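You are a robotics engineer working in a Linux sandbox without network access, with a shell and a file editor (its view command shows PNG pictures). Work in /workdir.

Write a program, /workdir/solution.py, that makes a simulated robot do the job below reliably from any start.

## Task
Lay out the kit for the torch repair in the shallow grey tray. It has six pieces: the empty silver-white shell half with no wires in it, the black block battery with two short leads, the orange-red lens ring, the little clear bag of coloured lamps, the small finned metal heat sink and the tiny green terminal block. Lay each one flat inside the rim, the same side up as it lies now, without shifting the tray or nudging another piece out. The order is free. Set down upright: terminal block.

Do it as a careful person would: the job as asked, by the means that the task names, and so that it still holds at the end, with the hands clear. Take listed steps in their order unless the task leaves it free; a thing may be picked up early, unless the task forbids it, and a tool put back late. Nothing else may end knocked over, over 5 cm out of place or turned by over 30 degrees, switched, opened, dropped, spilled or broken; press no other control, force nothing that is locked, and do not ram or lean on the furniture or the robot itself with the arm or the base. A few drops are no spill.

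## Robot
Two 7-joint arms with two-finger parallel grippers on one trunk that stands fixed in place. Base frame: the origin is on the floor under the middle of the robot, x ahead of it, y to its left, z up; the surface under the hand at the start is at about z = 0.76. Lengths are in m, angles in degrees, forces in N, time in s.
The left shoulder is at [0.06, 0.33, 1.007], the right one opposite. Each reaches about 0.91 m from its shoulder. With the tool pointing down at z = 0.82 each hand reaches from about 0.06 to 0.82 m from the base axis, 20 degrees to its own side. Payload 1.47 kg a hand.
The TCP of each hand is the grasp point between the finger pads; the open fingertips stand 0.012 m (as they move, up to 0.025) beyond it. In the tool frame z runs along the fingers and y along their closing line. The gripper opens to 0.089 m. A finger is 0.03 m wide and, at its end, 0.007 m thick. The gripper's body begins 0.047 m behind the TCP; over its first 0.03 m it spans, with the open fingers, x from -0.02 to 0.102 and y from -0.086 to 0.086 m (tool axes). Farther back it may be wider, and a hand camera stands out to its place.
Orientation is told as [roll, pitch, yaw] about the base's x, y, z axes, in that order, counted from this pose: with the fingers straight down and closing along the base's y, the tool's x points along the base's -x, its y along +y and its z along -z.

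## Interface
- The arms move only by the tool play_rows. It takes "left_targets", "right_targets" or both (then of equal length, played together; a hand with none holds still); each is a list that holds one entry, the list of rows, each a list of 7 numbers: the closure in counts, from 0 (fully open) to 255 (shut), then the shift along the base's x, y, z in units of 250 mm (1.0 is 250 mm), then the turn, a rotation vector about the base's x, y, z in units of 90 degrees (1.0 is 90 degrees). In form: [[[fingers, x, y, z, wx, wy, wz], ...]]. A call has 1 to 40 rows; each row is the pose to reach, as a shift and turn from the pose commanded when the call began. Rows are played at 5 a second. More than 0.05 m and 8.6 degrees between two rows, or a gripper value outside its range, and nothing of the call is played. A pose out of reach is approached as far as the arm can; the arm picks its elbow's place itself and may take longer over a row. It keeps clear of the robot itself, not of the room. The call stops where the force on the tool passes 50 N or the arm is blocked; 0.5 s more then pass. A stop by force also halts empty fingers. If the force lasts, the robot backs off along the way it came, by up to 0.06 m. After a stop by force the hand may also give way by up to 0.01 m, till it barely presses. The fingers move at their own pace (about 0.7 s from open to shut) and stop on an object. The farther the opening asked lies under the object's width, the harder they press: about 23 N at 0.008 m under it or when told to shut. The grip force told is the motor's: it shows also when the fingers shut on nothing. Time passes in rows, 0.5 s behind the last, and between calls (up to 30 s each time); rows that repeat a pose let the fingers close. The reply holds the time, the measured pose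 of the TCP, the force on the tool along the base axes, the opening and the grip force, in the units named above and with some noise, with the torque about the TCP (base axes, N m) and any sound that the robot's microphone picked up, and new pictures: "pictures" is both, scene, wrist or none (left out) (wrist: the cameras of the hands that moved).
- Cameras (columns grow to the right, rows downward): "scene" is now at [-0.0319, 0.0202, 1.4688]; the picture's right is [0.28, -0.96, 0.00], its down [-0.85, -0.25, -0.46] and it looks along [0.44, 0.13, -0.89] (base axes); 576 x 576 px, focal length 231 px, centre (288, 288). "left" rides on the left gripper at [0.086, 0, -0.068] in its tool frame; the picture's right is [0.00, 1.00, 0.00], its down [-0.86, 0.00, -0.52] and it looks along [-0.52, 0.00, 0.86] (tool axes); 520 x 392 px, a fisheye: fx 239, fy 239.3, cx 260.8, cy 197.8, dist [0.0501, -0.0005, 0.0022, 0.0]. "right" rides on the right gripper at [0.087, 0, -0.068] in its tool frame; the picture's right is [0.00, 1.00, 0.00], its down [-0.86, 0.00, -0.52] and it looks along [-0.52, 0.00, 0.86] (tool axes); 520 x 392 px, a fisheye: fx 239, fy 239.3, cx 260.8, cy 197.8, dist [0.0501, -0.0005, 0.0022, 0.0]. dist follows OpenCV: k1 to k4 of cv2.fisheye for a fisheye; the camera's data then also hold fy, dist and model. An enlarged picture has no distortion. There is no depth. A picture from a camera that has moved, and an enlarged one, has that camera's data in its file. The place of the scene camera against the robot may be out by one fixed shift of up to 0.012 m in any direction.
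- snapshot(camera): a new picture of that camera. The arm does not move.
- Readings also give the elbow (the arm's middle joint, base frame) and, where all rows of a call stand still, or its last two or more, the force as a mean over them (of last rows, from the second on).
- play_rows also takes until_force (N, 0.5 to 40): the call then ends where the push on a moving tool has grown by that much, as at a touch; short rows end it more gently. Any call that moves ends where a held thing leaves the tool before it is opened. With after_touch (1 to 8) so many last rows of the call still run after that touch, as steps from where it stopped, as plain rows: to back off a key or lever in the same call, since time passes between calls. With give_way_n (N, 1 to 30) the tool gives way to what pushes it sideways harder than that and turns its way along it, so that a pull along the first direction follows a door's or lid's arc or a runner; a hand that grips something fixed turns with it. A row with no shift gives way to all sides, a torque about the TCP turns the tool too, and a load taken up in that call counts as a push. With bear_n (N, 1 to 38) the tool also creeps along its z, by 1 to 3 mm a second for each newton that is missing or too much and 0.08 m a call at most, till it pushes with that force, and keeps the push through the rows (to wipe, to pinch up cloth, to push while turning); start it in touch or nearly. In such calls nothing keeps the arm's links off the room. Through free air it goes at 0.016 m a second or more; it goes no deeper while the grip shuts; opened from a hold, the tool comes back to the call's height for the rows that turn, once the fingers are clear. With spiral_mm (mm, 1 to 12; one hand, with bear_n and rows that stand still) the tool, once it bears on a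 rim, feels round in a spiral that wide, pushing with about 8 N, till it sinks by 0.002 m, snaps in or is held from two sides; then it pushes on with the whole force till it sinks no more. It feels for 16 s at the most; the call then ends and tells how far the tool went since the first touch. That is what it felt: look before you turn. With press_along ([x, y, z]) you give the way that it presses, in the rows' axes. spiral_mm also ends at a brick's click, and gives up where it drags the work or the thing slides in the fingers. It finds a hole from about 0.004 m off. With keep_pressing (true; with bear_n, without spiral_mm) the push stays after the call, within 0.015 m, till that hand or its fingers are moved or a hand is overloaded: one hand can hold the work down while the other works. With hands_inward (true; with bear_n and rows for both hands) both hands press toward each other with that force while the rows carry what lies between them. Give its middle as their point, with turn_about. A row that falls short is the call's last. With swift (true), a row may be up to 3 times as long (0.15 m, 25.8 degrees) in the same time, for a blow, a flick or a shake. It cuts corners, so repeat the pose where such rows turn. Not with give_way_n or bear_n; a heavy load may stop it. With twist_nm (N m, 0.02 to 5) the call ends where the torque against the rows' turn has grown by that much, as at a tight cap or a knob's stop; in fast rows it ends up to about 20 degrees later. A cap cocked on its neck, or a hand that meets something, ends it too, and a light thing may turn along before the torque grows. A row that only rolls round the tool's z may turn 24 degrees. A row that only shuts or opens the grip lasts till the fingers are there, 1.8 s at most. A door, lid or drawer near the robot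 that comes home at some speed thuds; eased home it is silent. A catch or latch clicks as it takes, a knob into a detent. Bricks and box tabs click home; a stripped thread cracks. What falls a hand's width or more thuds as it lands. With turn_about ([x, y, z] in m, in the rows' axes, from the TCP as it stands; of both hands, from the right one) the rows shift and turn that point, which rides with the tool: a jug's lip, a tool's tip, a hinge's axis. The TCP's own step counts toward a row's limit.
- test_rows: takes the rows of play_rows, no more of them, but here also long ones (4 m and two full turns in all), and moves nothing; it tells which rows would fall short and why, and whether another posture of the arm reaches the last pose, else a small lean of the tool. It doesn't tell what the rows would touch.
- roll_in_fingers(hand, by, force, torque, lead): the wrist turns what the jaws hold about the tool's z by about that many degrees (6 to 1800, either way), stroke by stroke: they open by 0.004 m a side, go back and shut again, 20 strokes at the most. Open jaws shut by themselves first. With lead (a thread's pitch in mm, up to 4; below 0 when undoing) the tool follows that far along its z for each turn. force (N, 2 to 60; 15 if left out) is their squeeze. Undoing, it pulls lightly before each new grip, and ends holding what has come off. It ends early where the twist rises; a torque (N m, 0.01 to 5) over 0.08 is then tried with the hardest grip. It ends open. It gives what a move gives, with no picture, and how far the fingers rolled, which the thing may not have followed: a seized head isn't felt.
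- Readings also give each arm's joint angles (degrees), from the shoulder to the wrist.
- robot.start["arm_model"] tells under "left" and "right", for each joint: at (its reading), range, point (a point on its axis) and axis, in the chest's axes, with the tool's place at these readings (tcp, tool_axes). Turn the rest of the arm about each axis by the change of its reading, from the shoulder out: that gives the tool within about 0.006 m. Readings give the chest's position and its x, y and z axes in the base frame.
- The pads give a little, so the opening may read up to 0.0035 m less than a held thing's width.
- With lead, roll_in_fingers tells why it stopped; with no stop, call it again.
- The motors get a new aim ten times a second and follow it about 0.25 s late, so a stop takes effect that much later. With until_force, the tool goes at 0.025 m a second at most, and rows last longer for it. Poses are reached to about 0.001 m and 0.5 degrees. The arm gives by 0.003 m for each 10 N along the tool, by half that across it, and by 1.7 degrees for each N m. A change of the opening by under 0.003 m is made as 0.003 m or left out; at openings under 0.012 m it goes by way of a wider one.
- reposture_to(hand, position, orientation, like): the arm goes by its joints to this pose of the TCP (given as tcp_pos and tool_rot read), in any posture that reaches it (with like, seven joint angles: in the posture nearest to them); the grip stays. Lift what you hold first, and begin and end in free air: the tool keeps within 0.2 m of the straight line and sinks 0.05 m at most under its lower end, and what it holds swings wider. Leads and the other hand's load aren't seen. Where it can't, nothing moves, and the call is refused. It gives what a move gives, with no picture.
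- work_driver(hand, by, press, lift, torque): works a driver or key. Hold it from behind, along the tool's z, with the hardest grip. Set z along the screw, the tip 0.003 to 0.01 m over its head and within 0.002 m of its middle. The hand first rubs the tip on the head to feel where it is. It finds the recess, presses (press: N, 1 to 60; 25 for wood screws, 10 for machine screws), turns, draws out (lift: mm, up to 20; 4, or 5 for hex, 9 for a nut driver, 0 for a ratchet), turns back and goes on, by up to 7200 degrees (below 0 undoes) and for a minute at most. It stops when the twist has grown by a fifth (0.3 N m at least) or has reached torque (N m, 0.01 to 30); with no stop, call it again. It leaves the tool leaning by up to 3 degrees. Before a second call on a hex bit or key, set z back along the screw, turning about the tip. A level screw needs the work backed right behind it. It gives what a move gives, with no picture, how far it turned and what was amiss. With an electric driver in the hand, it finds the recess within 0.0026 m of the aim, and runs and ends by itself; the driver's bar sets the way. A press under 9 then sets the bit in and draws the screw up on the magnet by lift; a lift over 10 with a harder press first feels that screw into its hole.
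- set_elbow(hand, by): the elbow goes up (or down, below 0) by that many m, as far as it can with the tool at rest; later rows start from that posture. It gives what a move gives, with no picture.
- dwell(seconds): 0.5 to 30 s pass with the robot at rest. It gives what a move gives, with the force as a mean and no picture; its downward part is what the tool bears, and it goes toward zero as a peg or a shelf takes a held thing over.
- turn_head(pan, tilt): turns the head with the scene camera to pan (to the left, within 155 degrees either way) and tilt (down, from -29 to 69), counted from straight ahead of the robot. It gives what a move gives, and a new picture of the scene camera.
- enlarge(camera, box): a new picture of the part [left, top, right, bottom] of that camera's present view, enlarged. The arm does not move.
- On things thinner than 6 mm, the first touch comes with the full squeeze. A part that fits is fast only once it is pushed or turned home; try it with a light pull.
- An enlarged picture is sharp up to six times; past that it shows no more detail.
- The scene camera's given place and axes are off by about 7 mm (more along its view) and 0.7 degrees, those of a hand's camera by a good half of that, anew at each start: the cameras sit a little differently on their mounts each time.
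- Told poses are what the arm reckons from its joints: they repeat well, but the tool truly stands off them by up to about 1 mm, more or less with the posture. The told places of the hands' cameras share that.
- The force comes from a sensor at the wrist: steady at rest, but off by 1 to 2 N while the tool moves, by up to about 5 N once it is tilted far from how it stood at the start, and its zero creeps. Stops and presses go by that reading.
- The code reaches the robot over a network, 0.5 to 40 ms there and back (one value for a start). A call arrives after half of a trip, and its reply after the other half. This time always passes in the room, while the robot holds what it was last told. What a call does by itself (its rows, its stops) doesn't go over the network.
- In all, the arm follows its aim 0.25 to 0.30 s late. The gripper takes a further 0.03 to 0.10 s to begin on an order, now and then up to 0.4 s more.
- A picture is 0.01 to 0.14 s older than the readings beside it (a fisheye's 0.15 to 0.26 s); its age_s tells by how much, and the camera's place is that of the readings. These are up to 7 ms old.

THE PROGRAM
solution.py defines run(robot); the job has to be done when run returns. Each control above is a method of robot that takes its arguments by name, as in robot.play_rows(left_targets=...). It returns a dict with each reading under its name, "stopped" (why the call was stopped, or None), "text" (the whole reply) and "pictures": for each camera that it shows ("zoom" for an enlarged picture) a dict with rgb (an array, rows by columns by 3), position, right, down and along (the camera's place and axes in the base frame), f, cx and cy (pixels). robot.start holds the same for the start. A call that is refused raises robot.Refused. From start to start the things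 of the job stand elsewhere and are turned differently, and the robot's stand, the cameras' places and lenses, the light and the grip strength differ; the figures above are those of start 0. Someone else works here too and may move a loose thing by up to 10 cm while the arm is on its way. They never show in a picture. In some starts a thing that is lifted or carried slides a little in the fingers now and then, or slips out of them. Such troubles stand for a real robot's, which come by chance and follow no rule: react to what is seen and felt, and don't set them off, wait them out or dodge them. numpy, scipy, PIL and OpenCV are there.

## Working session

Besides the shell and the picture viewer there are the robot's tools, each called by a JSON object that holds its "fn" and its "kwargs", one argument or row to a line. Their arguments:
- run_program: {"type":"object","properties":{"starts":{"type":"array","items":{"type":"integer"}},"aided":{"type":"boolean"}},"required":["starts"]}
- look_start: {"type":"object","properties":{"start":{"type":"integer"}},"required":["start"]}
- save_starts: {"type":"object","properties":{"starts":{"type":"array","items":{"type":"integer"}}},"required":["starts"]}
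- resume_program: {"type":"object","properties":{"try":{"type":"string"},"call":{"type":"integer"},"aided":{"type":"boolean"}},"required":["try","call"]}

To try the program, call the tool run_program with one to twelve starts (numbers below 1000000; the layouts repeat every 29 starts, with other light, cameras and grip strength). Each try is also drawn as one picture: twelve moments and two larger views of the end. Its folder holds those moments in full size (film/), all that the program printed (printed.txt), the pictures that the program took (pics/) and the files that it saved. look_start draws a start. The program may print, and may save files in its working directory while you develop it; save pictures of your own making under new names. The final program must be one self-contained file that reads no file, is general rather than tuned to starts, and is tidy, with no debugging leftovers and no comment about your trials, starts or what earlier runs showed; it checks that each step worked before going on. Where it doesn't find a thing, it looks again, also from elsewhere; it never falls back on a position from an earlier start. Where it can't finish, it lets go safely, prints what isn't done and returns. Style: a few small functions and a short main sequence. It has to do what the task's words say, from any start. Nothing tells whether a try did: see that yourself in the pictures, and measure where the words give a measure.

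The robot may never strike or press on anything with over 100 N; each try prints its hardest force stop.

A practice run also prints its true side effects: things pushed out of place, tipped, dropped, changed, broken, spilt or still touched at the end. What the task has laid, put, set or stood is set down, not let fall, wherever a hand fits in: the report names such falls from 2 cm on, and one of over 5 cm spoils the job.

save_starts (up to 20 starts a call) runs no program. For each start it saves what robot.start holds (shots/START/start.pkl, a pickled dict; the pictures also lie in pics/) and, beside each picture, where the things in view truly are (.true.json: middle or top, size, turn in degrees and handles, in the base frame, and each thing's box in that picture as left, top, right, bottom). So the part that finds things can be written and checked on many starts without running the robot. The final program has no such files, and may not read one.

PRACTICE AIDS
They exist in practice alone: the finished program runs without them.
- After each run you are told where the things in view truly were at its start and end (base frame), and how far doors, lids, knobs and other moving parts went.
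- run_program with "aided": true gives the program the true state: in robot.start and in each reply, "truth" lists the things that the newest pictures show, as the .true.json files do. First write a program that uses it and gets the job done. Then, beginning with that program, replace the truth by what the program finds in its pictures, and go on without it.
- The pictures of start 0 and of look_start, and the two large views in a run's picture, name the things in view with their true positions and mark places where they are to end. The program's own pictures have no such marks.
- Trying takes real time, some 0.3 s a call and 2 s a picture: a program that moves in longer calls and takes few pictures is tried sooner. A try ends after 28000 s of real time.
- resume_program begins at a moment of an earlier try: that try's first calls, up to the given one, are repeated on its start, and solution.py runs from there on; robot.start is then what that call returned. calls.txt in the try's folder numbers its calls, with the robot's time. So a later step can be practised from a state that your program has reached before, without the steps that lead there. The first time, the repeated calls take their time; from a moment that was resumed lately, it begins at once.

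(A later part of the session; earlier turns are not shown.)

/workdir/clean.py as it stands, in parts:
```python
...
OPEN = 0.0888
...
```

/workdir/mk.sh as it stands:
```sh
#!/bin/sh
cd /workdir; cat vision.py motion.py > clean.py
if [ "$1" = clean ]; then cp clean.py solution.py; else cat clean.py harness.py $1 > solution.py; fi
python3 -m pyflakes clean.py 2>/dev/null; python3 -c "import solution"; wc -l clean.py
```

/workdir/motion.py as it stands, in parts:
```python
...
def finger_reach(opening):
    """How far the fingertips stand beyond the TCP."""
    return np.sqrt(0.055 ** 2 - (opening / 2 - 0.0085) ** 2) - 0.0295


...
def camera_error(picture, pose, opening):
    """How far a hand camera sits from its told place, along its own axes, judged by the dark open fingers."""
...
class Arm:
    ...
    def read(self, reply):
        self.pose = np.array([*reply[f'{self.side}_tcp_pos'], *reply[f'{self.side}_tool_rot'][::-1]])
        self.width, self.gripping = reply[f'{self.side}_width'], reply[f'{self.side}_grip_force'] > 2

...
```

```bash
cd /workdir && cat motion.py
```

```text
def shows(picture, thing, place, ground=TABLE, share=1.0):
    """Whether the picture shows the thing at the place, give or take 7 mm."""
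    sights = locate(picture, thing, place, 0.025, ground, share)
    return any(apart(sight, place) < 0.007 for sight in sights)


def bench_picture(robot):
    """The whole bench as the scene camera sees it, pieced together from enlargements."""
    camera = robot.turn_head(pan=0, tilt=58)['pictures']['scene']
    corners = np.array(project(camera, [(*corner, TABLE) for corner in BENCH_MIDDLE + box(*2.1 * BENCH_REACH)]))
    size, tile = len(camera['rgb']), 96
    low, high = np.maximum(corners.min(1), 0), np.minimum(corners.max(1), size)
    counts = np.ceil((high - low) / tile).astype(int)
    first = np.clip((low + high - counts * tile) / 2, 0, size - counts * tile).astype(int)
    lefts, tops = (range(start, start + count * tile, tile) for start, count in zip(first, counts))
    tiles = [[robot.enlarge(camera='scene', box=[left, top, left + tile, top + tile])['pictures']['zoom']
              for left in lefts] for top in tops]
    return dict(tiles[0][0], rgb=np.vstack([np.hstack([part['rgb'] for part in row]) for row in tiles]))


# ---------------------------------------------------------------- the hand's shape

def tool_rotation(angles):
    return Rotation.from_euler('ZYX', angles, degrees=True) * Rotation.from_rotvec([0, np.pi, 0])


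def finger_reach(opening):
    """How far the fingertips stand beyond the TCP."""
    return np.sqrt(0.055 ** 2 - (opening / 2 - 0.0085) ** 2) - 0.0295


# Where a thing is taken or set down, its width between the pads, how the hand leans and is turned against it,
# and how far off their middle the pads hold it.
Grip = namedtuple('Grip', 'place width pitch roll turn shift', defaults=[OPEN, 0, 0, 0, 0])


def pose_over(grip, z, opening=None, back=0):
    """The pose that has the pads about the place and the lowest fingertip corner at z, drawn back along the tool."""
    angles, opening = (grip.place[2] + grip.turn, grip.pitch, grip.roll), opening or grip.width
    turn = tool_rotation(angles).as_matrix()
    pads = turn @ [-grip.shift, 0, finger_reach(opening)]
    drop = np.abs(turn[2]) @ [0.015, opening / 2 + 0.007, finger_reach(opening)]
    return np.array([*([*(grip.place[:2] - pads[:2]), z + drop] - back * turn[:, 2]), *angles])


def camera_error(picture, pose, opening):
    """How far a hand camera sits from its told place, along its own axes, judged by the dark open fingers."""
    inner, end = 500 * opening, 1000 * finger_reach(opening) - 1.5
    sides = [((15, inner + 1.5, end), (15, inner + 5.5, end), (0, 0, 0.7)),
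             ((12, inner, end), (-12, inner, end), (0, -0.7, 0)),
             ((-15, inner, end - 4), (-15, inner, end - 25), (0, -0.7, 0)),
             ((15, inner + 7, end - 3), (15, inner + 7, end - 9), (0, 0.7, 0))]
    outside, inside = (pose[:3] + tool_rotation(pose[3:]).apply(np.vstack(
        [(np.linspace(a, b, 8) + way * np.array(normal)) * [1, finger, 1] / 1000
         for a, b, normal in sides for finger in (1, -1)])) for way in (1, -1))
    shade = picture['rgb'].mean(-1, dtype='f4')
    shade = np.minimum(shade, np.float32(np.percentile(shade, 75)))
    error = np.zeros(3)
    for step, count in (0.001, 13), (0.0002, 7):
        errors = error + np.array(list(product(range(-count, count + 1), repeat=3))) * [step, step, 1.5 * step]
        shifts = (errors @ axes(picture))[:, None]
        light, dark = (sample(shade, *project(picture, points - shifts)) for points in (outside, inside))
        error = errors[(light - dark).mean(1).argmax()]
    return error


# ---------------------------------------------------------------- moving

class Setback(Exception):
    """A step did not work out."""


class HemmedIn(Setback):
    """Something keeps the fingers from getting down beside a piece."""


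class Arm:
    def __init__(self, robot, side):
        self.robot, self.side, self.sign = robot, side, 1 if side == 'left' else -1
        self.shoulder = np.array([0.06, 0.33 * self.sign])
        self.opening, self.parked = OPEN, False
        self.read(robot.start)
        self.camera_error = camera_error(robot.start['pictures'][side], self.pose, self.width)

    def read(self, reply):
        self.pose = np.array([*reply[f'{self.side}_tcp_pos'], *reply[f'{self.side}_tool_rot'][::-1]])
        self.width, self.gripping = reply[f'{self.side}_width'], reply[f'{self.side}_grip_force'] > 2

    def fingertips(self):
        return (self.pose[:3] + tool_rotation(self.pose[3:]).apply([0, 0, finger_reach(self.width)]))[:2]

    def polar(self, pose):
        """The pose about the shoulder: distance, bearing, z, twist of the wrist (0 to 360), pitch, roll."""
        distance, bearing = apart(pose, self.shoulder), heading(pose[:2] - self.shoulder)
        return np.array([distance, bearing, pose[2], self.sign * (pose[3] - bearing) % 360, *pose[4:]])

    def cartesian(self, distance, bearing, z, twist, pitch, roll):
        return np.array([*(self.shoulder + spin([distance, 0], bearing)), z, bearing + self.sign * twist, pitch, roll])

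    def strain(self, pose):
        """How awkward a pose near the table is: the wrist too near the body or too far, or twisted too much."""
        wrist = pose[:3] - tool_rotation(pose[3:]).apply([0, 0, 0.28])
        distance, _, _, twist, _, _ = self.polar(np.array([*wrist, *pose[3:]]))
        cramped = max(0.24 - distance, 0.21 - apart(wrist, self.shoulder * [1, -1]), 0.22 - wrist[0])
        return 1000 * max(cramped, distance - 0.65, 0) + 30 * distance + max(abs(twist - 180) - 110, 0)

    def path(self, poses, step, turn):
        """Poses at most a step and a turn apart that curve round the shoulder."""
        corners, path = [self.polar(pose) for pose in (self.pose, *poses)], []
        for a, b in zip(corners, corners[1:]):
            out, swing, up, twist, pitch, roll = b - a
            length = np.linalg.norm([out, np.radians(swing) * max(a[0], b[0]), up])
            count = int(max(length / step, np.linalg.norm([swing + self.sign * twist, pitch, roll]) / turn)) + 1
            path += [self.cartesian(*polar) for polar in np.linspace(a, b, count + 1)[1:]]
        return path

    def rows(self, path):
        closure, back = 255 * (1 - self.opening / OPEN), tool_rotation(self.pose[3:]).inv()
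        rows = [[closure, *(pose[:3] - self.pose[:3]) / 0.25,
                 *(tool_rotation(pose[3:]) * back).as_rotvec(degrees=True) / 90] for pose in path]
        return {f'{self.side}_targets': [np.array(rows).tolist()]}

    def reaches(self, *poses):
        return 'every row is in reach' in self.robot.test_rows(**self.rows(self.path(poses, 0.15, 45)))['text']

    def play(self, pose, step=0.03, **options):
        """Moves toward the pose and tells why it was stopped, if it was."""
        path = self.path([pose], step, 7.5)
        for first in range(0, len(path), 22):
            reply = self.robot.play_rows(**self.rows(path[first:first + 22]), **options)
            self.read(reply)
            if reply['stopped']:
                return reply['stopped']

    def move(self, pose, step=0.03):
        stopped = self.play(pose, step)
        if stopped or np.linalg.norm(self.pose[:3] - pose[:3]) > 0.005 or abs(wrap(self.pose[3] - pose[3])) > 4:
            raise Setback(stopped or 'the arm fell short')

    def feel_down(self, pose):
        """Lowers the hand until it touches something or is a little below the pose; tells how far above it is."""
        self.play(raised(pose, -0.004), 0.004, until_force=3)
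        return self.pose[2] - pose[2]

    def set_fingers(self, opening):
        self.opening = min(opening, OPEN)
        self.play(self.pose)

    def let_go(self):
        self.set_fingers(self.width + 0.007)
        self.play(raised(self.pose, 0.04), 0.012)

    def rise(self):
        """Goes straight up or, where the robot's own body is in the way, up and forward."""
        above = raised(self.pose, HIGH - 0.01 - self.pose[2])
        try:
            self.move(above)
        except Setback:
            self.move(above + [0.05, 0, 0, 0, 0, 0])

    def swing(self, pose):
        """Rises, opens the hand and goes to a high pose, if it can by the joints and with the elbow up."""
        self.parked = False
        if self.pose[2] < HIGH - 0.02:
            self.rise()
        if self.opening < OPEN:
            self.set_fingers(OPEN)
        _, bearing, _, twist, pitch, roll = self.polar(pose).tolist()
        try:
            self.read(self.robot.reposture_to(
                hand=self.side, position=pose[:3].tolist(), orientation=[roll, pitch, float(wrap(pose[3]))],
                like=[-self.sign * bearing, -18, 0, 124, 0, 75, twist - 176]))
        except self.robot.Refused as refusal:
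            if not self.reaches(pose):
                raise Setback(refusal) from None
            self.move(pose)

    def park(self):
        if not self.parked:
            self.swing(self.cartesian(0.36, 48 * self.sign, 1.05, 102, 0, 0))
            self.parked = True

    def view(self, spot, span):
        """An enlarged picture of the table within a span of the spot."""
        self.robot.dwell(seconds=0.5)
        camera = self.robot.snapshot(camera=self.side)['pictures'][self.side]
        rim = np.array(project(camera, [(*point, TABLE + 0.01) for point in spot[:2] + circle(span)]))
        size = np.array(camera['rgb'].shape[1::-1])
        half = int(np.clip(np.ptp(rim, axis=1).max() / 2, 60, size.min() / 2 - 10))
        u, v = np.clip((rim.min(1) + rim.max(1)) / 2, half, size - half).astype(int).tolist()
        picture = self.robot.enlarge(camera=self.side, box=[u - half, v - half, u + half, v + half])['pictures']['zoom']
        return dict(picture, position=picture['position'] + self.camera_error @ axes(picture))

    def sight(self, thing, spot, reach, ground=TABLE, share=1.0):
        return locate(self.view(spot, reach + radius(thing) / 1000 + 0.01), thing, spot, reach, ground, share)

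    def look_for(self, thing, spot, reach, ground=TABLE, share=1.0):
        places = self.sight(thing, spot, reach, ground, share)
        if not places:
            raise Setback(f'the {thing.name} is not where it was expected')
        return places[0]


def raised(pose, height):
    return pose + [0, 0, height, 0, 0, 0]


# ---------------------------------------------------------------- picking and placing

Plan = namedtuple('Plan', 'cost arm pick put')


def offset(place, origin, thing):
    """From the origin to the place, turning no farther than the thing's grasp needs."""
    return np.array([*(place[:2] - origin[:2]), wrap(place[2] - origin[2], min(thing.symmetry, 180))])


def turned(place, step):
    return [place + [0, 0, turn] for turn in range(0, 360, step)]


def slots(piece, tray):
    """The piece's place in the tray, either way round."""
    return turned(tray + [*spin(piece.slot[:2], tray[2]) / 1000, piece.slot[2]], 180)


def overlap(*boxes):
    """How two (place, size) rectangles overlap: 0 not at all, 1 in part, 2 one within the other."""
    rectangles = [((1000 * x, 1000 * y), size[:2], yaw) for (x, y, yaw), size in boxes]
    return cv2.rotatedRectangleIntersection(*rectangles)[0]


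def grips(piece, place, turn=0, shift=0):
    return [Grip(start, piece.size[0 if turn else 1] / 1000, turn=turn, shift=shift)
            for start in turned(place, 180 if piece.symmetry >= 180 else 15)]


def plans(arms, piece, holds, goals, tip=0):
    """Ways to take the piece by one of the holds to one of the goals, pitching it over by the tip, easiest first."""
    found = []
    rolls = [roll for roll in (0, -6, 6, -12, 12) if np.radians(abs(roll)) * (holds[0].width + 0.007) < 0.005]
    for arm, hold, goal, pitch, roll in product(arms, holds, goals, range(-15, min(35, 70 - tip), 5), rolls):
        pick = hold._replace(pitch=pitch, roll=roll, shift=hold.shift or np.clip(0.0006 * pitch, -0.009, 0.009))
        put = pick._replace(place=goal, pitch=pitch + tip, roll=0)
        first, last = pose_over(pick, TABLE), pose_over(put, TABLE)
        travel = 30 * apart(first, last) + abs(arm.polar(first)[3] - arm.polar(last)[3]) / 20
        leaning = (abs(pitch) / 2 + 1.5 * abs(roll)) * (12 if piece.rounded else 1)
        found.append(Plan(arm.strain(first) + arm.strain(last) + travel + leaning, arm, pick, put))
    return sorted(found, key=lambda plan: plan.cost)


def check_grip(arm, grip):
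    if not arm.gripping or abs(arm.width - grip.width) > 0.006:
        raise Setback('it is not in the fingers')


def grasp(arm, piece, pick, ground):
    arm.set_fingers(pick.width + SPARE[ground])
    arm.feel_down(pose_over(pick, ground + piece.size[2] / 1000 + 0.012, arm.opening))
    if piece.marks:
        arm.look_for(piece, pick.place, 0.008, ground, share=0.7)
    gap = arm.feel_down(pose_over(pick, ground, arm.opening))
    if gap > 0.004:
        raise HemmedIn('the fingers do not get down beside it')
    arm.move(pose_over(pick, ground + gap + (0.0005 if piece.rounded else 0.0015)))
    arm.set_fingers(pick.width - 0.008)
    check_grip(arm, pick)


def carry(arm, piece, pick, put, ground):
    """Takes the held piece low over the bench and lowers it; tells whether it came down to the ground."""
    z = TABLE + (0.048 if max(pick.place[0], put.place[0]) > 0.5 or piece.size[0] > 100 else 0.04)
    for grip, step in (pick, 0.012), (put, 0.025):
        arm.move(pose_over(grip, z), step)
        check_grip(arm, grip)
    gap = arm.feel_down(pose_over(put, ground))
    check_grip(arm, put)
    return gap < 0.011


class Job:
    """Keeps track of the tray, of where each piece was first seen, last seen and laid, and of how it has fared."""

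    def __init__(self, robot):
        self.robot, self.arms = robot, [Arm(robot, 'left'), Arm(robot, 'right')]
        self.tray, self.homes, self.last, self.laid = None, {}, {}, {}
        self.tries, self.touched, self.hemmed_in = Counter(), set(), set()

    def park(self, but=None):
        for arm in self.arms:
            if arm is not but:
                arm.park()

    def scan(self):
        self.park()
        return bench_picture(self.robot)

    def survey(self):
        picture = self.scan()
        for thing in TRAY, *PIECES:
            if places := locate(picture, thing, BENCH_MIDDLE, BENCH_REACH, share=0.9):
                self.last[thing.name] = places[0]

    def overlook(self, spot, twist):
        """Brings a hand high over the spot, leaning where that is far, and returns its arm."""
        arm = min(self.arms, key=lambda arm: apart(spot, arm.shoulder) + 0.2 * arm.parked)
        distance, bearing, *_ = arm.polar(np.array([*spot[:2], 0, 0]))
        pitch, roll = spin([-np.clip(150 * (distance - 0.55), 0, 35), 0], -arm.sign * twist) * [1, -1]
        self.park(but=arm)
        arm.swing(pose_over(Grip([*spot[:2], bearing + arm.sign * twist], OPEN, pitch, roll), TABLE, back=0.18))
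        return arm

    def outlooks(self, thing):
        """Spots and sides to look from: where the thing last was, where a new scan shows it, all over the bench."""
        sides = np.roll(SIDES, -self.tries[thing.name])
        if thing.name in self.last:
            yield from product([self.last[thing.name]], sides)
        yield from product(locate(self.scan(), thing, BENCH_MIDDLE, BENCH_REACH, share=0.9), sides[:2])
        yield from product(np.array(SEARCH_SPOTS), sides[:1])
        raise Setback(f'the {thing.name} is nowhere to be seen')

    def sightings(self, thing, outlooks, share=1.0):
        for spot, twist in outlooks:
            with suppress(Setback):
                yield from self.overlook(spot, twist).sight(thing, spot, 0.115, share=share)

    def close_views(self, spot):
        for twist in SIDES:
            with suppress(Setback):
                arm = self.overlook(spot, twist)
                arm.feel_down(pose_over(Grip([*spot[:2], arm.pose[3]]), TABLE + 0.052))
                yield arm.view(spot, 0.045)

    def find(self, thing):
        """The thing as it lies, and its place. A block that has been touched may have tipped."""
        sightings = self.sightings(thing, self.outlooks(thing))
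        if not thing.block or thing.name not in self.touched:
            return thing, next(sightings)
        spot, twist = next(self.outlooks(thing))
        blobs = self.sightings(thing._replace(marks=[thing.block.blob], symmetry=1), [(spot, twist)], share=0.5)
        for place in chain(sorted(blobs, key=lambda blob: apart(blob, spot)), [spot], sightings):
            taken = any(apart(place, other) < 0.015 for other in self.laid.values())
            if not taken and (pictures := list(self.close_views(place))):
                fit, lying, place = how_it_lies(pictures, thing, place, self.ground(place))
                if fit > thing.block.least_fit:
                    return lying, place

    def measure_tray(self):
        """Sights the tray from two opposite sides, so that the camera's errors cancel. Laid pieces move with it."""
        _, found = self.find(TRAY)
        old = found if self.tray is None else self.tray
        rough = old + offset(found, old, TRAY)
        sights = [self.overlook(rough, twist).look_for(TRAY, rough, 0.02) for twist in (90, 270)]
        self.tray = self.last[TRAY.name] = rough + np.mean([offset(sight, rough, TRAY) for sight in sights], 0)
        self.laid = {name: self.tray + [*spin(place[:2] - old[:2], self.tray[2] - old[2]), place[2] - old[2]]
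                     for name, place in self.laid.items()}

    def choose_layout(self):
        """Of the two ways to turn the layout in the tray, takes the one that suits the arms."""
        def cost(tray):
            ways = (plans(self.arms, piece, grips(piece, self.last[piece.name]), slots(piece, tray))
                    for piece in PIECES if piece.name in self.last)
            return sum(easiest.cost for easiest, *_ in ways)
        self.tray = min(turned(self.tray, 180), key=cost)

    def ground(self, place):
        return TRAY_FLOOR if overlap(((*place[:2], 0), (1, 1)), (self.tray, TRAY.size)) else TABLE

    def has_room(self, grip):
        """Whether the fingers, which thicken upward, can open round the piece clear of the wall and laid pieces."""
        opening, yaw = grip.width + SPARE[self.ground(grip.place)], grip.place[2] + grip.turn
        middle = *(grip.place[:2] - spin([grip.shift, 0], yaw)), yaw
        low, high = ((middle, (33, 1000 * opening + 2 * thickness)) for thickness in (9, 17))
        return opening < OPEN and overlap(high, (self.tray, TRAY_INSIDE)) != 1 and not any(
            overlap(low if piece.size[2] < 15 else high, (self.laid[piece.name], piece.size))
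            for piece in PIECES if piece.name in self.laid)

    def choices(self, piece, place):
        """Plans for the piece's next move: into its slot or, if tipped or hemmed in, to a cleared place."""
        cleared = [goal for other in PIECES if other.name in {piece.name, *self.laid}
                   and other.size[0] + 35 > piece.size[0] for goal in turned(self.homes[other.name], 30)]
        if piece.marks:
            ways = plans(self.arms, piece, grips(piece, place), slots(piece, self.tray))
        else:
            ways = plans(self.arms, piece, grips(piece, place, shift=0.009)[:1], cleared, tip=60)
        if piece.name in self.hemmed_in or not any(self.has_room(plan.pick) for plan in ways):
            others = [grip for other in OTHER_GRIPS for grip in grips(piece, place, *other) if self.has_room(grip)]
            if not others:
                raise Setback('there is no room for the fingers')
            ways = plans(self.arms, piece, [others[self.tries[piece.name] % len(others)]], cleared)
        return sorted((plan for plan in ways if self.has_room(plan.pick)),
                      key=lambda plan: plan.cost + (0 if self.has_room(plan.put) else 20))

    def get_ready(self, piece, place):
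        """Brings a hand high over the piece, on the easiest plan that the arm can follow to its end."""
        for plan in self.choices(piece, place)[:25]:
            way = (plan.pick, 0), (plan.pick._replace(roll=0), 0.045), (plan.put, 0.045), (plan.put, 0)
            self.park(but=plan.arm)
            with suppress(Setback):
                plan.arm.swing(pose_over(plan.pick, TABLE, OPEN, back=0.18))
                if plan.arm.reaches(*(pose_over(grip, TABLE + z) for grip, z in way)):
                    return plan
        raise Setback(f'the {piece.name} is out of reach')

    def close_in(self, piece, place):
        """Hovers over the piece until it shows right under the hand, and returns the plan for it."""
        for _ in range(3):
            plan = self.get_ready(piece, place)
            plan.arm.move(pose_over(plan.pick, TABLE + 0.048, OPEN))
            seen = plan.arm.look_for(piece, place, 0.02, self.ground(place), share=0.7) if piece.marks else place
            error, place = offset(seen, place, piece), seen
            if all(np.abs(error) < [0.012, 0.012, 15]):
                return plan._replace(pick=plan.pick._replace(place=plan.pick.place + error))
        raise Setback(f'the {piece.name} shows somewhere else at each look')

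    def slide(self, piece, place):
        """Draws a cornered piece along by its top, under the shut fingers, to where there is room to grasp it."""
        goals = [place + [x, y, 0] for x, y in product(np.linspace(-0.04, 0.04, 9), repeat=2)]
        free = [goal for goal in goals
                if self.ground(goal) == self.ground(place) and self.has_room(grips(piece, goal)[0])]
        if not free:
            raise Setback('there is no room for the fingers')
        arm, step = self.overlook(place, 180), np.mean(free, 0) - place
        yaw = arm.pose[3] + wrap(heading(step) - arm.pose[3], 180)
        tips = Grip([*(place[:2] + spin([0.011, 0], heading(step))), yaw], 0)
        arm.set_fingers(0)
        arm.move(pose_over(tips, TABLE + 0.048))
        if abs(arm.feel_down(pose_over(tips, self.ground(place) + piece.size[2] / 1000))) < 0.003:
            arm.play(raised(arm.pose, -0.001))
            arm.play(arm.pose + [*step, 0, 0, 0], 0.003, bear_n=2)
        self.touched.add(piece.name)
        self.last[piece.name] = arm.fingertips()
        arm.move(raised(arm.pose, 0.04), 0.012)
        arm.set_fingers(OPEN)

    def fetch(self, piece):
        """Makes the piece's next move."""
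        lying, place = self.find(piece)
        self.last[piece.name] = place
        self.homes.setdefault(piece.name, place)
        if not any(map(self.has_room, grips(lying, place))) and self.tries[piece.name] % 3 < 2:
            return self.slide(lying, place)
        _, arm, pick, put = self.close_in(lying, place)
        self.touched.add(piece.name)
        grasp(arm, lying, pick, self.ground(pick.place))
        self.hemmed_in.discard(piece.name)
        pick = pick._replace(roll=0)
        try:
            if not carry(arm, lying, pick, put, self.ground(put.place)):
                print(f'Something is in the way of the {piece.name}; putting it back.')
                carry(arm, lying, put, pick, self.ground(pick.place))
            elif self.ground(put.place) == TRAY_FLOOR:
                self.laid[piece.name] = put.place
        finally:
            self.last[piece.name] = arm.fingertips()
        arm.let_go()

    def inspect(self):
        """Checks from above, from up to three sides, that the tray and each laid piece are at their places."""
        unseen = [piece for piece in PIECES if piece.name in self.laid]
        for twist in SIDES:
            picture = self.overlook(self.tray, twist).view(self.tray, 0.15)
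            if not shows(picture, TRAY, self.tray):
                self.measure_tray()
                continue
            unseen = [piece for piece in unseen if not shows(picture, piece, self.laid[piece.name], TRAY_FLOOR, 0.55)]
            if not unseen:
                break
        for piece in unseen:
            print(f'The {piece.name} is not at its place in the tray.')
            del self.laid[piece.name]

    def recover(self):
        """Sets down whatever is still held and draws the hands off."""
        for arm in self.arms:
            if arm.gripping:
                arm.feel_down(raised(arm.pose, TABLE - arm.pose[2]))
            if arm.pose[2] < HIGH - 0.05:
                arm.let_go()

    def lay_out(self):
        while wanted := [piece for piece in PIECES if piece.name not in self.laid and self.tries[piece.name] < TRIES]:
            piece = wanted[0]
            try:
                self.fetch(piece)
                self.inspect()
            except Setback as setback:
                print(f'Setback with the {piece.name}: {setback}')
                if isinstance(setback, HemmedIn):
                    self.hemmed_in.add(piece.name)
                self.recover()
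            self.tries[piece.name] += 1


def run(robot):
    job = Job(robot)
    try:
        job.survey()
        job.measure_tray()
        job.choose_layout()
        job.lay_out()
    except (Setback, robot.Refused) as trouble:
        print(f'Stopped: {trouble}')
        job.recover()
    with suppress(Setback):
        job.park()
    missing = [piece.name for piece in PIECES if piece.name not in job.laid]
    print(f'Not laid in the tray: {", ".join(missing)}.' if missing else 'All six pieces lie in the tray.')
```

```bash
cd /workdir && python3 - <<'E'
s=open('motion.py').read()
s=s.replace('''def camera_error(picture, pose, opening):
    """How far a hand camera sits from its told place, along its own axes, judged by the dark open fingers."""
    inner, end = 500 * opening, 1000 * finger_reach(opening) - 1.5
''','''def camera_error(picture, pose):
    """How far a hand camera sits from its told place, along its own axes, judged by the dark open fingers."""
    inner, end = 500 * OPEN, 1000 * finger_reach(OPEN) - 1.5
''')
s=s.replace('''        self.camera_error = camera_error(robot.start['pictures'][side], self.pose, self.width)

''','''        self.first_pose, self.lightest = self.pose, robot.start['pictures'][side]
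        self.calibrate(self.lightest)

    def calibrate(self, picture):
        """Keeps each pixel as light as it has ever been with the hand open, so that only the fingers stay dark."""
        self.lightest = dict(self.lightest, rgb=np.maximum(self.lightest['rgb'], picture['rgb']))
        self.camera_error = camera_error(self.lightest, self.first_pose)

''')
s=s.replace('''        camera = self.robot.snapshot(camera=self.side)['pictures'][self.side]
''','''        camera = self.robot.snapshot(camera=self.side)['pictures'][self.side]
        if self.opening == OPEN:
            self.calibrate(camera)
''')
open('motion.py','w').write(s)
E
diff motion.py motion_v6.py; grep -n "camera_error" harness.py; ./mk.sh; cat harness.py; cat sm.py; cat ce.py
```

```text
48c48
< def camera_error(picture, pose):
---
> def camera_error(picture, pose, opening):
50c50
<     inner, end = 500 * OPEN, 1000 * finger_reach(OPEN) - 1.5
---
>     inner, end = 500 * opening, 1000 * finger_reach(opening) - 1.5
85,91c85
<         self.first_pose, self.lightest = self.pose, robot.start['pictures'][side]
<         self.calibrate(self.lightest)
< 
<     def calibrate(self, picture):
<         """Keeps each pixel as light as it has ever been with the hand open, so that only the fingers stay dark."""
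<         self.lightest = dict(self.lightest, rgb=np.maximum(self.lightest['rgb'], picture['rgb']))
<         self.camera_error = camera_error(self.lightest, self.first_pose)
---
>         self.camera_error = camera_error(robot.start['pictures'][side], self.pose, self.width)
195,196d188
<         if self.opening == OPEN:
<             self.calibrate(camera)
767 clean.py


# ================= dev harness
import pickle, time, traceback
_TN = {'parts tray': 'tray', 'upper torch shell': 'shell half', 'lens ring': 'lens ring', 'small parts bag': 'bag of lamps', 'torch battery': 'battery', 'used heat sink': 'heat sink', 'terminal block': 'terminal block'}
_T, _L, _REC, _N = {}, [], [], [0, 0]
def _log(*a):
    _L.append(' '.join(map(str, a)))
def _true(name):
    t = _T.get(name)
    if t is None: return None
    o = {'battery': (-.008, -.0095), 'shell half': (0, -.00195)}.get(name, (0, 0))
    return np.array([*(np.array(t['centre'][:2]) + spin(o, t['yaw'])), t['yaw'] + (90 if name in ('bag of lamps', 'heat sink') else 0)])
class _Proxy:
    def __init__(s, r): s.r = r; s.start = r.start; s.Refused = r.Refused; s.note(r.start)
    def note(s, r):
        if r.get('pictures'): _N[1] += 1
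        for t in r.get('truth', []):
            if t['name'] in _TN and 'centre' in t and 'size' in t: _T[_TN[t['name']]] = t
    def __getattr__(s, n):
        def f(**k):
            _N[0] += 1
            try: r = getattr(s.r, n)(**k)
            except s.r.Refused as e: _log(_N[0], n, 'REFUSED', e, k if n != 'play_rows' else ''); raise
            s.note(r)
            h = k.get('hand') or ('left' if 'left_targets' in k else 'right')
            if n in ('play_rows', 'reposture_to'):
                _log(_N[0], n[:4], h[0], len(k.get(h + '_targets', [[]])[0]), 'F' if 'until_force' in k else '', r[h + '_tcp_pos'], r[h + '_tool_rot'], r[h + '_width'], r[h + '_grip_force'], r[h + '_contact_force'], np.round(r[h + '_joint angles']).astype(int).tolist(), r['time_s'], (r['stopped'] or '')[:90], *[l for l in r['text'].split('\n') if 'sound' in l or 'heard' in l])
            if n == 'test_rows' and 'every row is in reach' not in r['text']: _log(_N[0], 'TEST', r['text'][:300])
            return r
        return f
_locate, _matches, _ready, _fetch = locate, matches, Job.get_ready, Job.fetch
_S = []
def matches(*a):
    m = _matches(*a)
    if a[-1] == 1: _S.extend(m)
    return m
def locate(picture, thing, centre, reach, ground=TABLE, share=1.0):
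    _S.clear(); t0 = time.process_time()
    out = _locate(picture, thing, centre, reach, ground, share)
    t = _true(thing.name); S = sorted(_S, key=lambda m: -m[0])
    def err(p):
        if t is None: return np.round(p, 3).tolist()
        d = offset(p, t, thing); return np.round([*spin(d[:2], -t[2]) * 1000, d[2]], 1).tolist()
    _log('   LOC', f'pic{_N[1] - 1}', thing.name, reach, 'need %.2f' % (share * thing.least_score), [('%.2f' % s, err(p)) for s, p in S], '%.1fs' % (time.process_time() - t0))
    _REC.append(dict(pic=_N[1] - 1, cam={k: v for k, v in picture.items() if k != 'rgb'}, name=thing.name, centre=centre, reach=reach, ground=ground, share=share, found=S, true=t, truth=dict(_T)))
    return out
def _r(self, piece, place):
    p = _ready(self, piece, place); _log('   PLAN', piece.name, '%.0f' % p.cost, p.arm.side, p.pick.place.round(3), p.put.place.round(3), (p.pick.pitch, p.pick.roll) + ((p.put.pitch, int(p.pick.shift * 1000), p.pick.turn) if self.ground(p.put.place) == TABLE else ())); return p
def _f(self, piece):
    t = _true('tray')
    _log('== FETCH', piece.name, 'tray', self.tray.round(4), 'err', None if t is None else (offset(self.tray, t, TRAY) * [1000, 1000, 1]).round(1))
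    _JOB[:] = [self]
    _fetch(self, piece)
_JOB = []
_hil = how_it_lies
def how_it_lies(pictures, piece, spot, ground):
    fit, lying, place = _hil(pictures, piece, spot, ground); t = _T.get(piece.name)
    if t: _log('   LIES', f'pic{_N[1] - 1}', piece.name, len(pictures), 'fit %.2f' % fit, np.round(lying.size), 'up' if lying.marks else 'tipped', 'truth', t['tilt'], t['foot_top_z'], 'spot off', ((spot[:2] - t['centre'][:2]) * 1000).round(), 'err', ((place[:2] - t['centre'][:2]) * 1000).round(), 'yaw', place[2], t['yaw'])
    return fit, lying, place
Job.get_ready, Job.fetch = _r, _f
_run, _print = run, print
def print(*a):
    _log('PRINT', *a); _print(*[str(x)[:140] for x in a])
def run(robot):
    np.set_printoptions(suppress=True)
    try: _run(_Proxy(robot))
    except Exception: _log(traceback.format_exc()); raise
    finally:
        t = _true('tray')
        if _JOB and t is not None:
            t = _JOB[0].tray + offset(t, _JOB[0].tray, TRAY)
            for p in PIECES:
                q = _true(p.name)
                if q is not None:
                    d = offset(q, slots(p, t)[0], p); _log('END', p.name, np.round([*spin(d[:2], -t[2]) * 1000, d[2]], 1), 'tilt', _T[p.name]['tilt'], _T[p.name]['foot_top_z'])
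        open('log.txt', 'w').write('\n'.join(_L) + '\n'); pickle.dump(_REC, open('rec.pkl', 'wb'))
import sys,glob,re,pickle,collections,numpy as np
runs=[r for p in sys.argv[1:] for r in sorted(glob.glob(f'runs/{p}*'),key=lambda s:int(s.split('start')[1]))]
for r in runs:
    L=open(r+'/log.txt').read().split('\n')
    ends=[l for l in L if l.startswith('END')]
    e=[[float(x) for x in re.search(r'\[(.*?)\]',l).group(1).split()] for l in ends]
    tilt=[l.split('tilt')[1].split()[0] for l in ends]
    te=[l.split('err')[1] for l in L if l.startswith('== FETCH') and 'None' not in l]
    print(r[5:],'maxerr',np.abs(e).max(0) if e else None,'tilt',''.join(tilt),'tray',te[-1] if te else None,'plans',[(l.split('[')[0].split()[-2:][0]+l.split('[')[0].split()[-1][0]+l[l.rfind('('):].replace(' ','').replace('(0,0)','')) for l in L if 'PLAN' in l])
    for l in L:
        if (l.startswith('PRINT') and 'All six' not in l) or 'REFUSED' in l or 'TEST' in l or 'Trace' in l or 'LIES' in l or 'DROP' in l or 'sound' in l or 'heard' in l: print('     ',l[:200])
import sys,glob,pickle,numpy as np,clean as c
np.set_printoptions(suppress=True,precision=1)
for p in sys.argv[1:]:
  for run in sorted(glob.glob(f'runs/{p}*')):
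    R=pickle.load(open(run+'/rec.pkl','rb')); T={t.name:t for t in [c.TRAY,*c.PIECES]}
    out={}
    for r in R:
        if np.isscalar(r['reach']) and r['reach']==0.008 and r['found'] and r['true'] is not None:
            s,q=max(r['found'],key=lambda m:m[0]); d=(q[:2]-r['true'][:2])*1000
            if s<r['share']*T[r['name']].least_score or np.linalg.norm(d)>25: continue
            h=c.heading(r['true'][:2]-np.array(r['cam']['position'][:2]))
            out.setdefault(r['name'][:3],[]).append(c.spin(d,-h).round().astype(int).tolist())
    print(run[5:],out)
```

{"fn": "run_program", "kwargs": {
  "starts": [223,204,219],
  "aided": true
}}

```text
start 223: the program ran to its end; ended at 282 s after 206 calls; force stops 0; side effects: none; picture: runs/038_start223/film.png
truly, at the start (base frame, m): lens ring middle [0.73, 0.037, 0.765], turned -90.0 degrees; parts tray top [0.371, 0.175, 0.764], turned 70.0 degrees; upper torch shell middle [0.364, 0.414, 0.771], turned 104.0 degrees; torch battery middle [0.427, -0.098, 0.77], turned 42.0 degrees; small parts bag middle [0.272, -0.3, 0.766], turned -41.0 degrees; used heat sink middle [0.351, -0.35, 0.766], turned 167.0 degrees; terminal block middle [0.42, -0.351, 0.766], turned -45.0 degrees; parts tray middle [0.371, 0.175, 0.772], turned 70.0 degrees; volume knob middle [0.558, 0.314, 0.771], turned to 70.0 degrees (shut 0.0, open 270.0); phone middle [0.601, 0.236, 0.764], turned -78.0 degrees; bass knob middle [0.554, 0.333, 0.771], turned to -0.0 degrees (shut -135.0, open 135.0); treble knob middle [0.549, 0.352, 0.771], turned to 50.0 degrees (shut -135.0, open 135.0); red clip jaw middle [0.63, 0.121, 0.767], turned to -0.0 degrees (shut 0.0, open 14.0); red clip middle [0.629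, 0.121, 0.764], turned 164.0 degrees; amplifier middle [0.607, 0.345, 0.77], turned 102.0 degrees; stylus middle [0.52, -0.101, 0.764], turned 75.0 degrees
truly, at the end (base frame, m): lens ring middle [0.325, 0.125, 0.769], turned -155.0 degrees; parts tray top [0.371, 0.175, 0.764], turned 70.0 degrees; upper torch shell middle [0.35, 0.215, 0.775], turned 70.0 degrees; torch battery middle [0.413, 0.219, 0.774], turned 70.0 degrees; small parts bag middle [0.38, 0.106, 0.77], turned -21.0 degrees; used heat sink middle [0.383, 0.158, 0.77], turned -110.0 degrees; terminal block middle [0.412, 0.147, 0.77], turned -20.0 degrees; torch tail cap middle [0.57, 0.52, 0.844], turned -90.0 degrees; pocket torch switch middle [0.555, 0.52, 0.802], slid to -0.0 (shut 0.0, open 0.006); pocket torch middle [0.57, 0.52, 0.798], turned -90.0 degrees; red probe lead middle [0.557, -0.498, 0.766]; cell tester sliding contact middle [0.59, 0.695, 0.79], slid to 0.0 (shut 0.0, open 0.012); sponge middle [0.37, 0.9, 0.776]; cell tester middle [0.61, 0.655, 0.776], turned -90.0 degrees; glass fuse middle [0.506, -0.36, 0.763], turned -75.0 degrees; rechargeable cell middle [0.555, 0.792, 0.771], turned -91.0 degrees
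truly, parts that move: volume knob turns from 0 (shut) to 270 (open) degrees: 70 at the start, 70 to 70 on the way, 70 at the end; bass knob turns from -135 (shut) to 135 (open) degrees: -0 at the start, -0 to -0 on the way, -0 at the end; treble knob turns from -135 (shut) to 135 (open) degrees: 50 at the start, 50 to 50 on the way, 50 at the end; red clip jaw turns from 0 (shut) to 14 (open) degrees: -0 at the start, -0 to -0 on the way, -0 at the end; pocket torch switch slides from 0 (shut) to 6 (open) mm: -0 at the start, -0 to -0 on the way, -0 at the end; cell tester sliding contact slides from 0 (shut) to 12 (open) mm: 0 at the start, 0 to 0 on the way, 0 at the end; phone power button slides from 0 (shut) to 0 (open) mm: -0 at the start, -0 to -0 on the way, -0 at the end; phone volume down button slides from 0 (shut) to 0 (open) mm: -0 at the start, -0 to -0 on the way, -0 at the end
All six pieces lie in the tray.

start 204: the program ran to its end; ended at 256 s after 205 calls; force stops 0; side effects: none; picture: runs/038_start204/film.png
truly, at the start (base frame, m): lens ring middle [0.73, 0.087, 0.765], turned -90.0 degrees; parts tray top [0.293, 0.127, 0.764], turned -121.0 degrees; upper torch shell middle [0.378, 0.339, 0.771], turned -146.0 degrees; torch battery middle [0.295, -0.159, 0.77], turned 161.0 degrees; small parts bag middle [0.363, -0.076, 0.766], turned -32.0 degrees; used heat sink middle [0.29, -0.096, 0.766], turned -113.0 degrees; terminal block middle [0.385, -0.134, 0.766], turned 169.0 degrees; block battery middle [0.505, -0.229, 0.768], turned 82.0 degrees; stylus middle [0.52, -0.05, 0.764], turned 75.0 degrees; circuit board middle [0.605, -0.145, 0.767], turned -84.0 degrees; parts tray middle [0.293, 0.127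, 0.772], turned -121.0 degrees; red probe middle [0.562, -0.266, 0.765], turned 90.0 degrees; glass fuse middle [0.506, -0.31, 0.763], turned -75.0 degrees; black probe middle [0.612, -0.266, 0.766], turned 90.0 degrees; volume knob middle [0.558, 0.364, 0.771], turned to 70.0 degrees (shut 0.0, open 270.0); phone middle [0.601, 0.287, 0.764], turned -78.0 degrees
truly, at the end (base frame, m): lens ring middle [0.237, 0.087, 0.769], turned -179.0 degrees; parts tray top [0.293, 0.127, 0.764], turned -121.0 degrees; upper torch shell middle [0.285, 0.169, 0.775], turned -122.0 degrees; torch battery middle [0.35, 0.14, 0.774], turned -122.0 degrees; small parts bag middle [0.287, 0.057, 0.77], turned -32.0 degrees; used heat sink middle [0.301, 0.106, 0.77], turned -122.0 degrees; terminal block middle [0.329, 0.089, 0.77], turned 148.0 degrees; torch tail cap middle [0.57, 0.57, 0.844], turned -90.0 degrees; pocket torch switch middle [0.555, 0.57, 0.802], slid to -0.0 (shut 0.0, open 0.006); pocket torch middle [0.57, 0.57, 0.798], turned -90.0 degrees; screw jar lid middle [0.66, -0.77, 0.979], turned -90.0 degrees; red probe lead middle [0.558, -0.448, 0.766]; screw jar middle [0.66, -0.77, 0.939], turned -90.0 degrees; cell tester sliding contact middle [0.59, 0.745, 0.79], slid to 0.0 (shut 0.0, open 0.012); treble knob middle [0.549, 0.402, 0.771], turned to 50.0 degrees (shut -135.0, open 135.0); cell tester middle [0.61, 0.705, 0.776], turned -90.0 degrees
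truly, parts that move: volume knob turns from 0 (shut) to 270 (open) degrees: 70 at the start, 70 to 70 on the way, 70 at the end; pocket torch switch slides from 0 (shut) to 6 (open) mm: -0 at the start, -0 to -0 on the way, -0 at the end; cell tester sliding contact slides from 0 (shut) to 12 (open) mm: 0 at the start, 0 to 0 on the way, 0 at the end; treble knob turns from -135 (shut) to 135 (open) degrees: 50 at the start, 50 to 50 on the way, 50 at the end; bass knob turns from -135 (shut) to 135 (open) degrees: -0 at the start, -0 to -0 on the way, -0 at the end; red clip jaw turns from 0 (shut) to 14 (open) degrees: -0 at the start, -0 to -0 on the way, -0 at the end; phone power button slides from 0 (shut) to 0 (open) mm: -0 at the start, -0 to -0 on the way, -0 at the end; phone volume down button slides from 0 (shut) to 0 (open) mm: -0 at the start, -0 to -0 on the way, -0 at the end
All six pieces lie in the tray.

start 219: the program ran to its end; ended at 249 s after 203 calls; force stops 0; side effects: none; picture: runs/038_start219/film.png
truly, at the start (base frame, m): lens ring middle [0.73, -0.013, 0.765], turned -90.0 degrees; parts tray top [0.333, 0.022, 0.764], turned 4.0 degrees; upper torch shell middle [0.451, 0.273, 0.771], turned 118.0 degrees; torch battery middle [0.338, -0.324, 0.77], turned 150.0 degrees; small parts bag middle [0.348, -0.143, 0.766], turned -127.0 degrees; used heat sink middle [0.297, -0.406, 0.766], turned -55.0 degrees; terminal block middle [0.406, -0.237, 0.766], turned -8.0 degrees; block battery middle [0.505, -0.329, 0.768], turned 82.0 degrees; glass fuse middle [0.506, -0.41, 0.763], turned -75.0 degrees; stylus middle [0.52, -0.151, 0.764], turned 75.0 degrees; red probe middle [0.562, -0.366,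 0.765], turned 90.0 degrees; circuit board middle [0.605, -0.245, 0.767], turned -84.0 degrees; parts tray middle [0.333, 0.022, 0.772], turned 4.0 degrees; volume knob middle [0.558, 0.264, 0.771], turned to 70.0 degrees (shut 0.0, open 270.0); phone middle [0.601, 0.186, 0.764], turned -78.0 degrees; bass knob middle [0.554, 0.283, 0.771], turned to -0.0 degrees (shut -135.0, open 135.0)
truly, at the end (base frame, m): lens ring middle [0.396, 0.0, 0.769], turned -99.0 degrees; parts tray top [0.333, 0.022, 0.764], turned 4.0 degrees; upper torch shell middle [0.305, -0.014, 0.775], turned -177.0 degrees; torch battery middle [0.277, 0.041, 0.774], turned -176.0 degrees; small parts bag middle [0.393, 0.058, 0.77], turned -87.0 degrees; used heat sink middle [0.345, 0.04, 0.77], turned 4.0 degrees; terminal block middle [0.342, 0.071, 0.77], turned 94.0 degrees; torch tail cap middle [0.57, 0.47, 0.844], turned -90.0 degrees; pocket torch switch middle [0.555, 0.47, 0.802], slid to -0.0 (shut 0.0, open 0.006); sponge middle [0.37, 0.85, 0.776]; red probe lead middle [0.557, -0.548, 0.766]; cell tester sliding contact middle [0.59, 0.645, 0.79], slid to 0.0 (shut 0.0, open 0.012); glass fuse middle [0.506, -0.41, 0.763], turned -75.0 degrees; pocket torch middle [0.57, 0.47, 0.798], turned -90.0 degrees; rechargeable cell middle [0.555, 0.742, 0.771], turned -91.0 degrees; cell tester middle [0.61, 0.605, 0.776], turned -90.0 degrees
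truly, parts that move: volume knob turns from 0 (shut) to 270 (open) degrees: 70 at the start, 70 to 70 on the way, 70 at the end; bass knob turns from -135 (shut) to 135 (open) degrees: -0 at the start, -0 to -0 on the way, -0 at the end; pocket torch switch slides from 0 (shut) to 6 (open) mm: -0 at the start, -0 to -0 on the way, -0 at the end; cell tester sliding contact slides from 0 (shut) to 12 (open) mm: 0 at the start, 0 to 0 on the way, 0 at the end; red clip jaw turns from 0 (shut) to 14 (open) degrees: -0 at the start, -0 to -0 on the way, -0 at the end; torch slide switch slides from 0 (shut) to 4 (open) mm: 0 at the start, 0 to 0 on the way, 0 at the end; treble knob turns from -135 (shut) to 135 (open) degrees: 50 at the start, 50 to 50 on the way, 50 at the end
All six pieces lie in the tray.
```

```bash
cd /workdir && python3 sm.py 038; python3 ce.py 038
```

```text
038_start204 maxerr [1.9 2.4 1. ] tilt 000000 tray  [ 0.   0.4 -0.9] plans ['32l', '36r', '38r', '31l', '53l(15,0)', '27l']
038_start219 maxerr [1.7 1.3 1. ] tilt 000000 tray  [-0.8 -1.1 -0.4] plans ['36r', '38r', '34r', '33r', '53r(20,0)', '40l']
038_start223 maxerr [2.1 1.1 1. ] tilt 000000 tray  [-0.2  1.7  0. ] plans ['43r', '45r', '38l', '62l', '54l(20,0)', '25l']
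038_start204 {'hea': [[1, 0]], 'ter': [[1, 1]], 'bat': [[1, 1]], 'bag': [[1, 0]], 'len': [[0, 0]], 'she': [[0, 0]]}
038_start219 {'hea': [[0, 2]], 'ter': [[0, 2]], 'bat': [[0, 2]], 'bag': [[0, 1]], 'len': [[1, 2]], 'she': [[0, 1]]}
038_start223 {'hea': [[0, 1]], 'ter': [[0, 2]], 'bat': [[0, 2]], 'bag': [[1, 1]], 'len': [[1, 0]], 'she': [[1, 1]]}
```

```bash
cd /workdir && cp motion.py motion_v7.py && cp vision.py vision_v7.py && ./mk.sh clean && cmp clean.py solution.py && grep -n "#" solution.py; grep -n "open(\|pickle\|truth" solution.py; awk 'length>120' solution.py | wc -l
```

```text
767 clean.py
16:TONES = {TABLE: 1, TRAY_FLOOR: 0.82}  # how light each ground is drawn
17:HIGH = 0.95  # the hands travel freely above this height
19:SPARE = {TABLE: 0.014, TRAY_FLOOR: 0.008}  # how much wider than a piece the fingers open on each ground
22:SIDES = 180, 60, 300  # twists of the wrist that show a thing from all round
23:OTHER_GRIPS = (90, 0), (0, 0.012), (90, 0.012)  # turn and shift, for a hemmed-in piece
53:# A mark is a cue that shows within or along some outlines, at each of the given heights.
55:# A block can tip over. Its blob shows however it lies; the outlines on its faces, by (axis, side), tell how.
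57:# A rounded thing rolls in the grip unless both fingertips reach flat down to the ground.
66:# Upright, tipped with the top toward -x, and upside down.
72:# The slots leave room for the fingers and for the battery's stiff leads, whichever way round a piece is laid.
92:# ---------------------------------------------------------------- seeing
272:# ---------------------------------------------------------------- the hand's shape
283:# Where a thing is taken or set down, its width between the pads, how the hand leans and is turned against it,
284:# and how far off their middle the pads hold it.
318:# ---------------------------------------------------------------- moving
467:# ---------------------------------------------------------------- picking and placing
0
```

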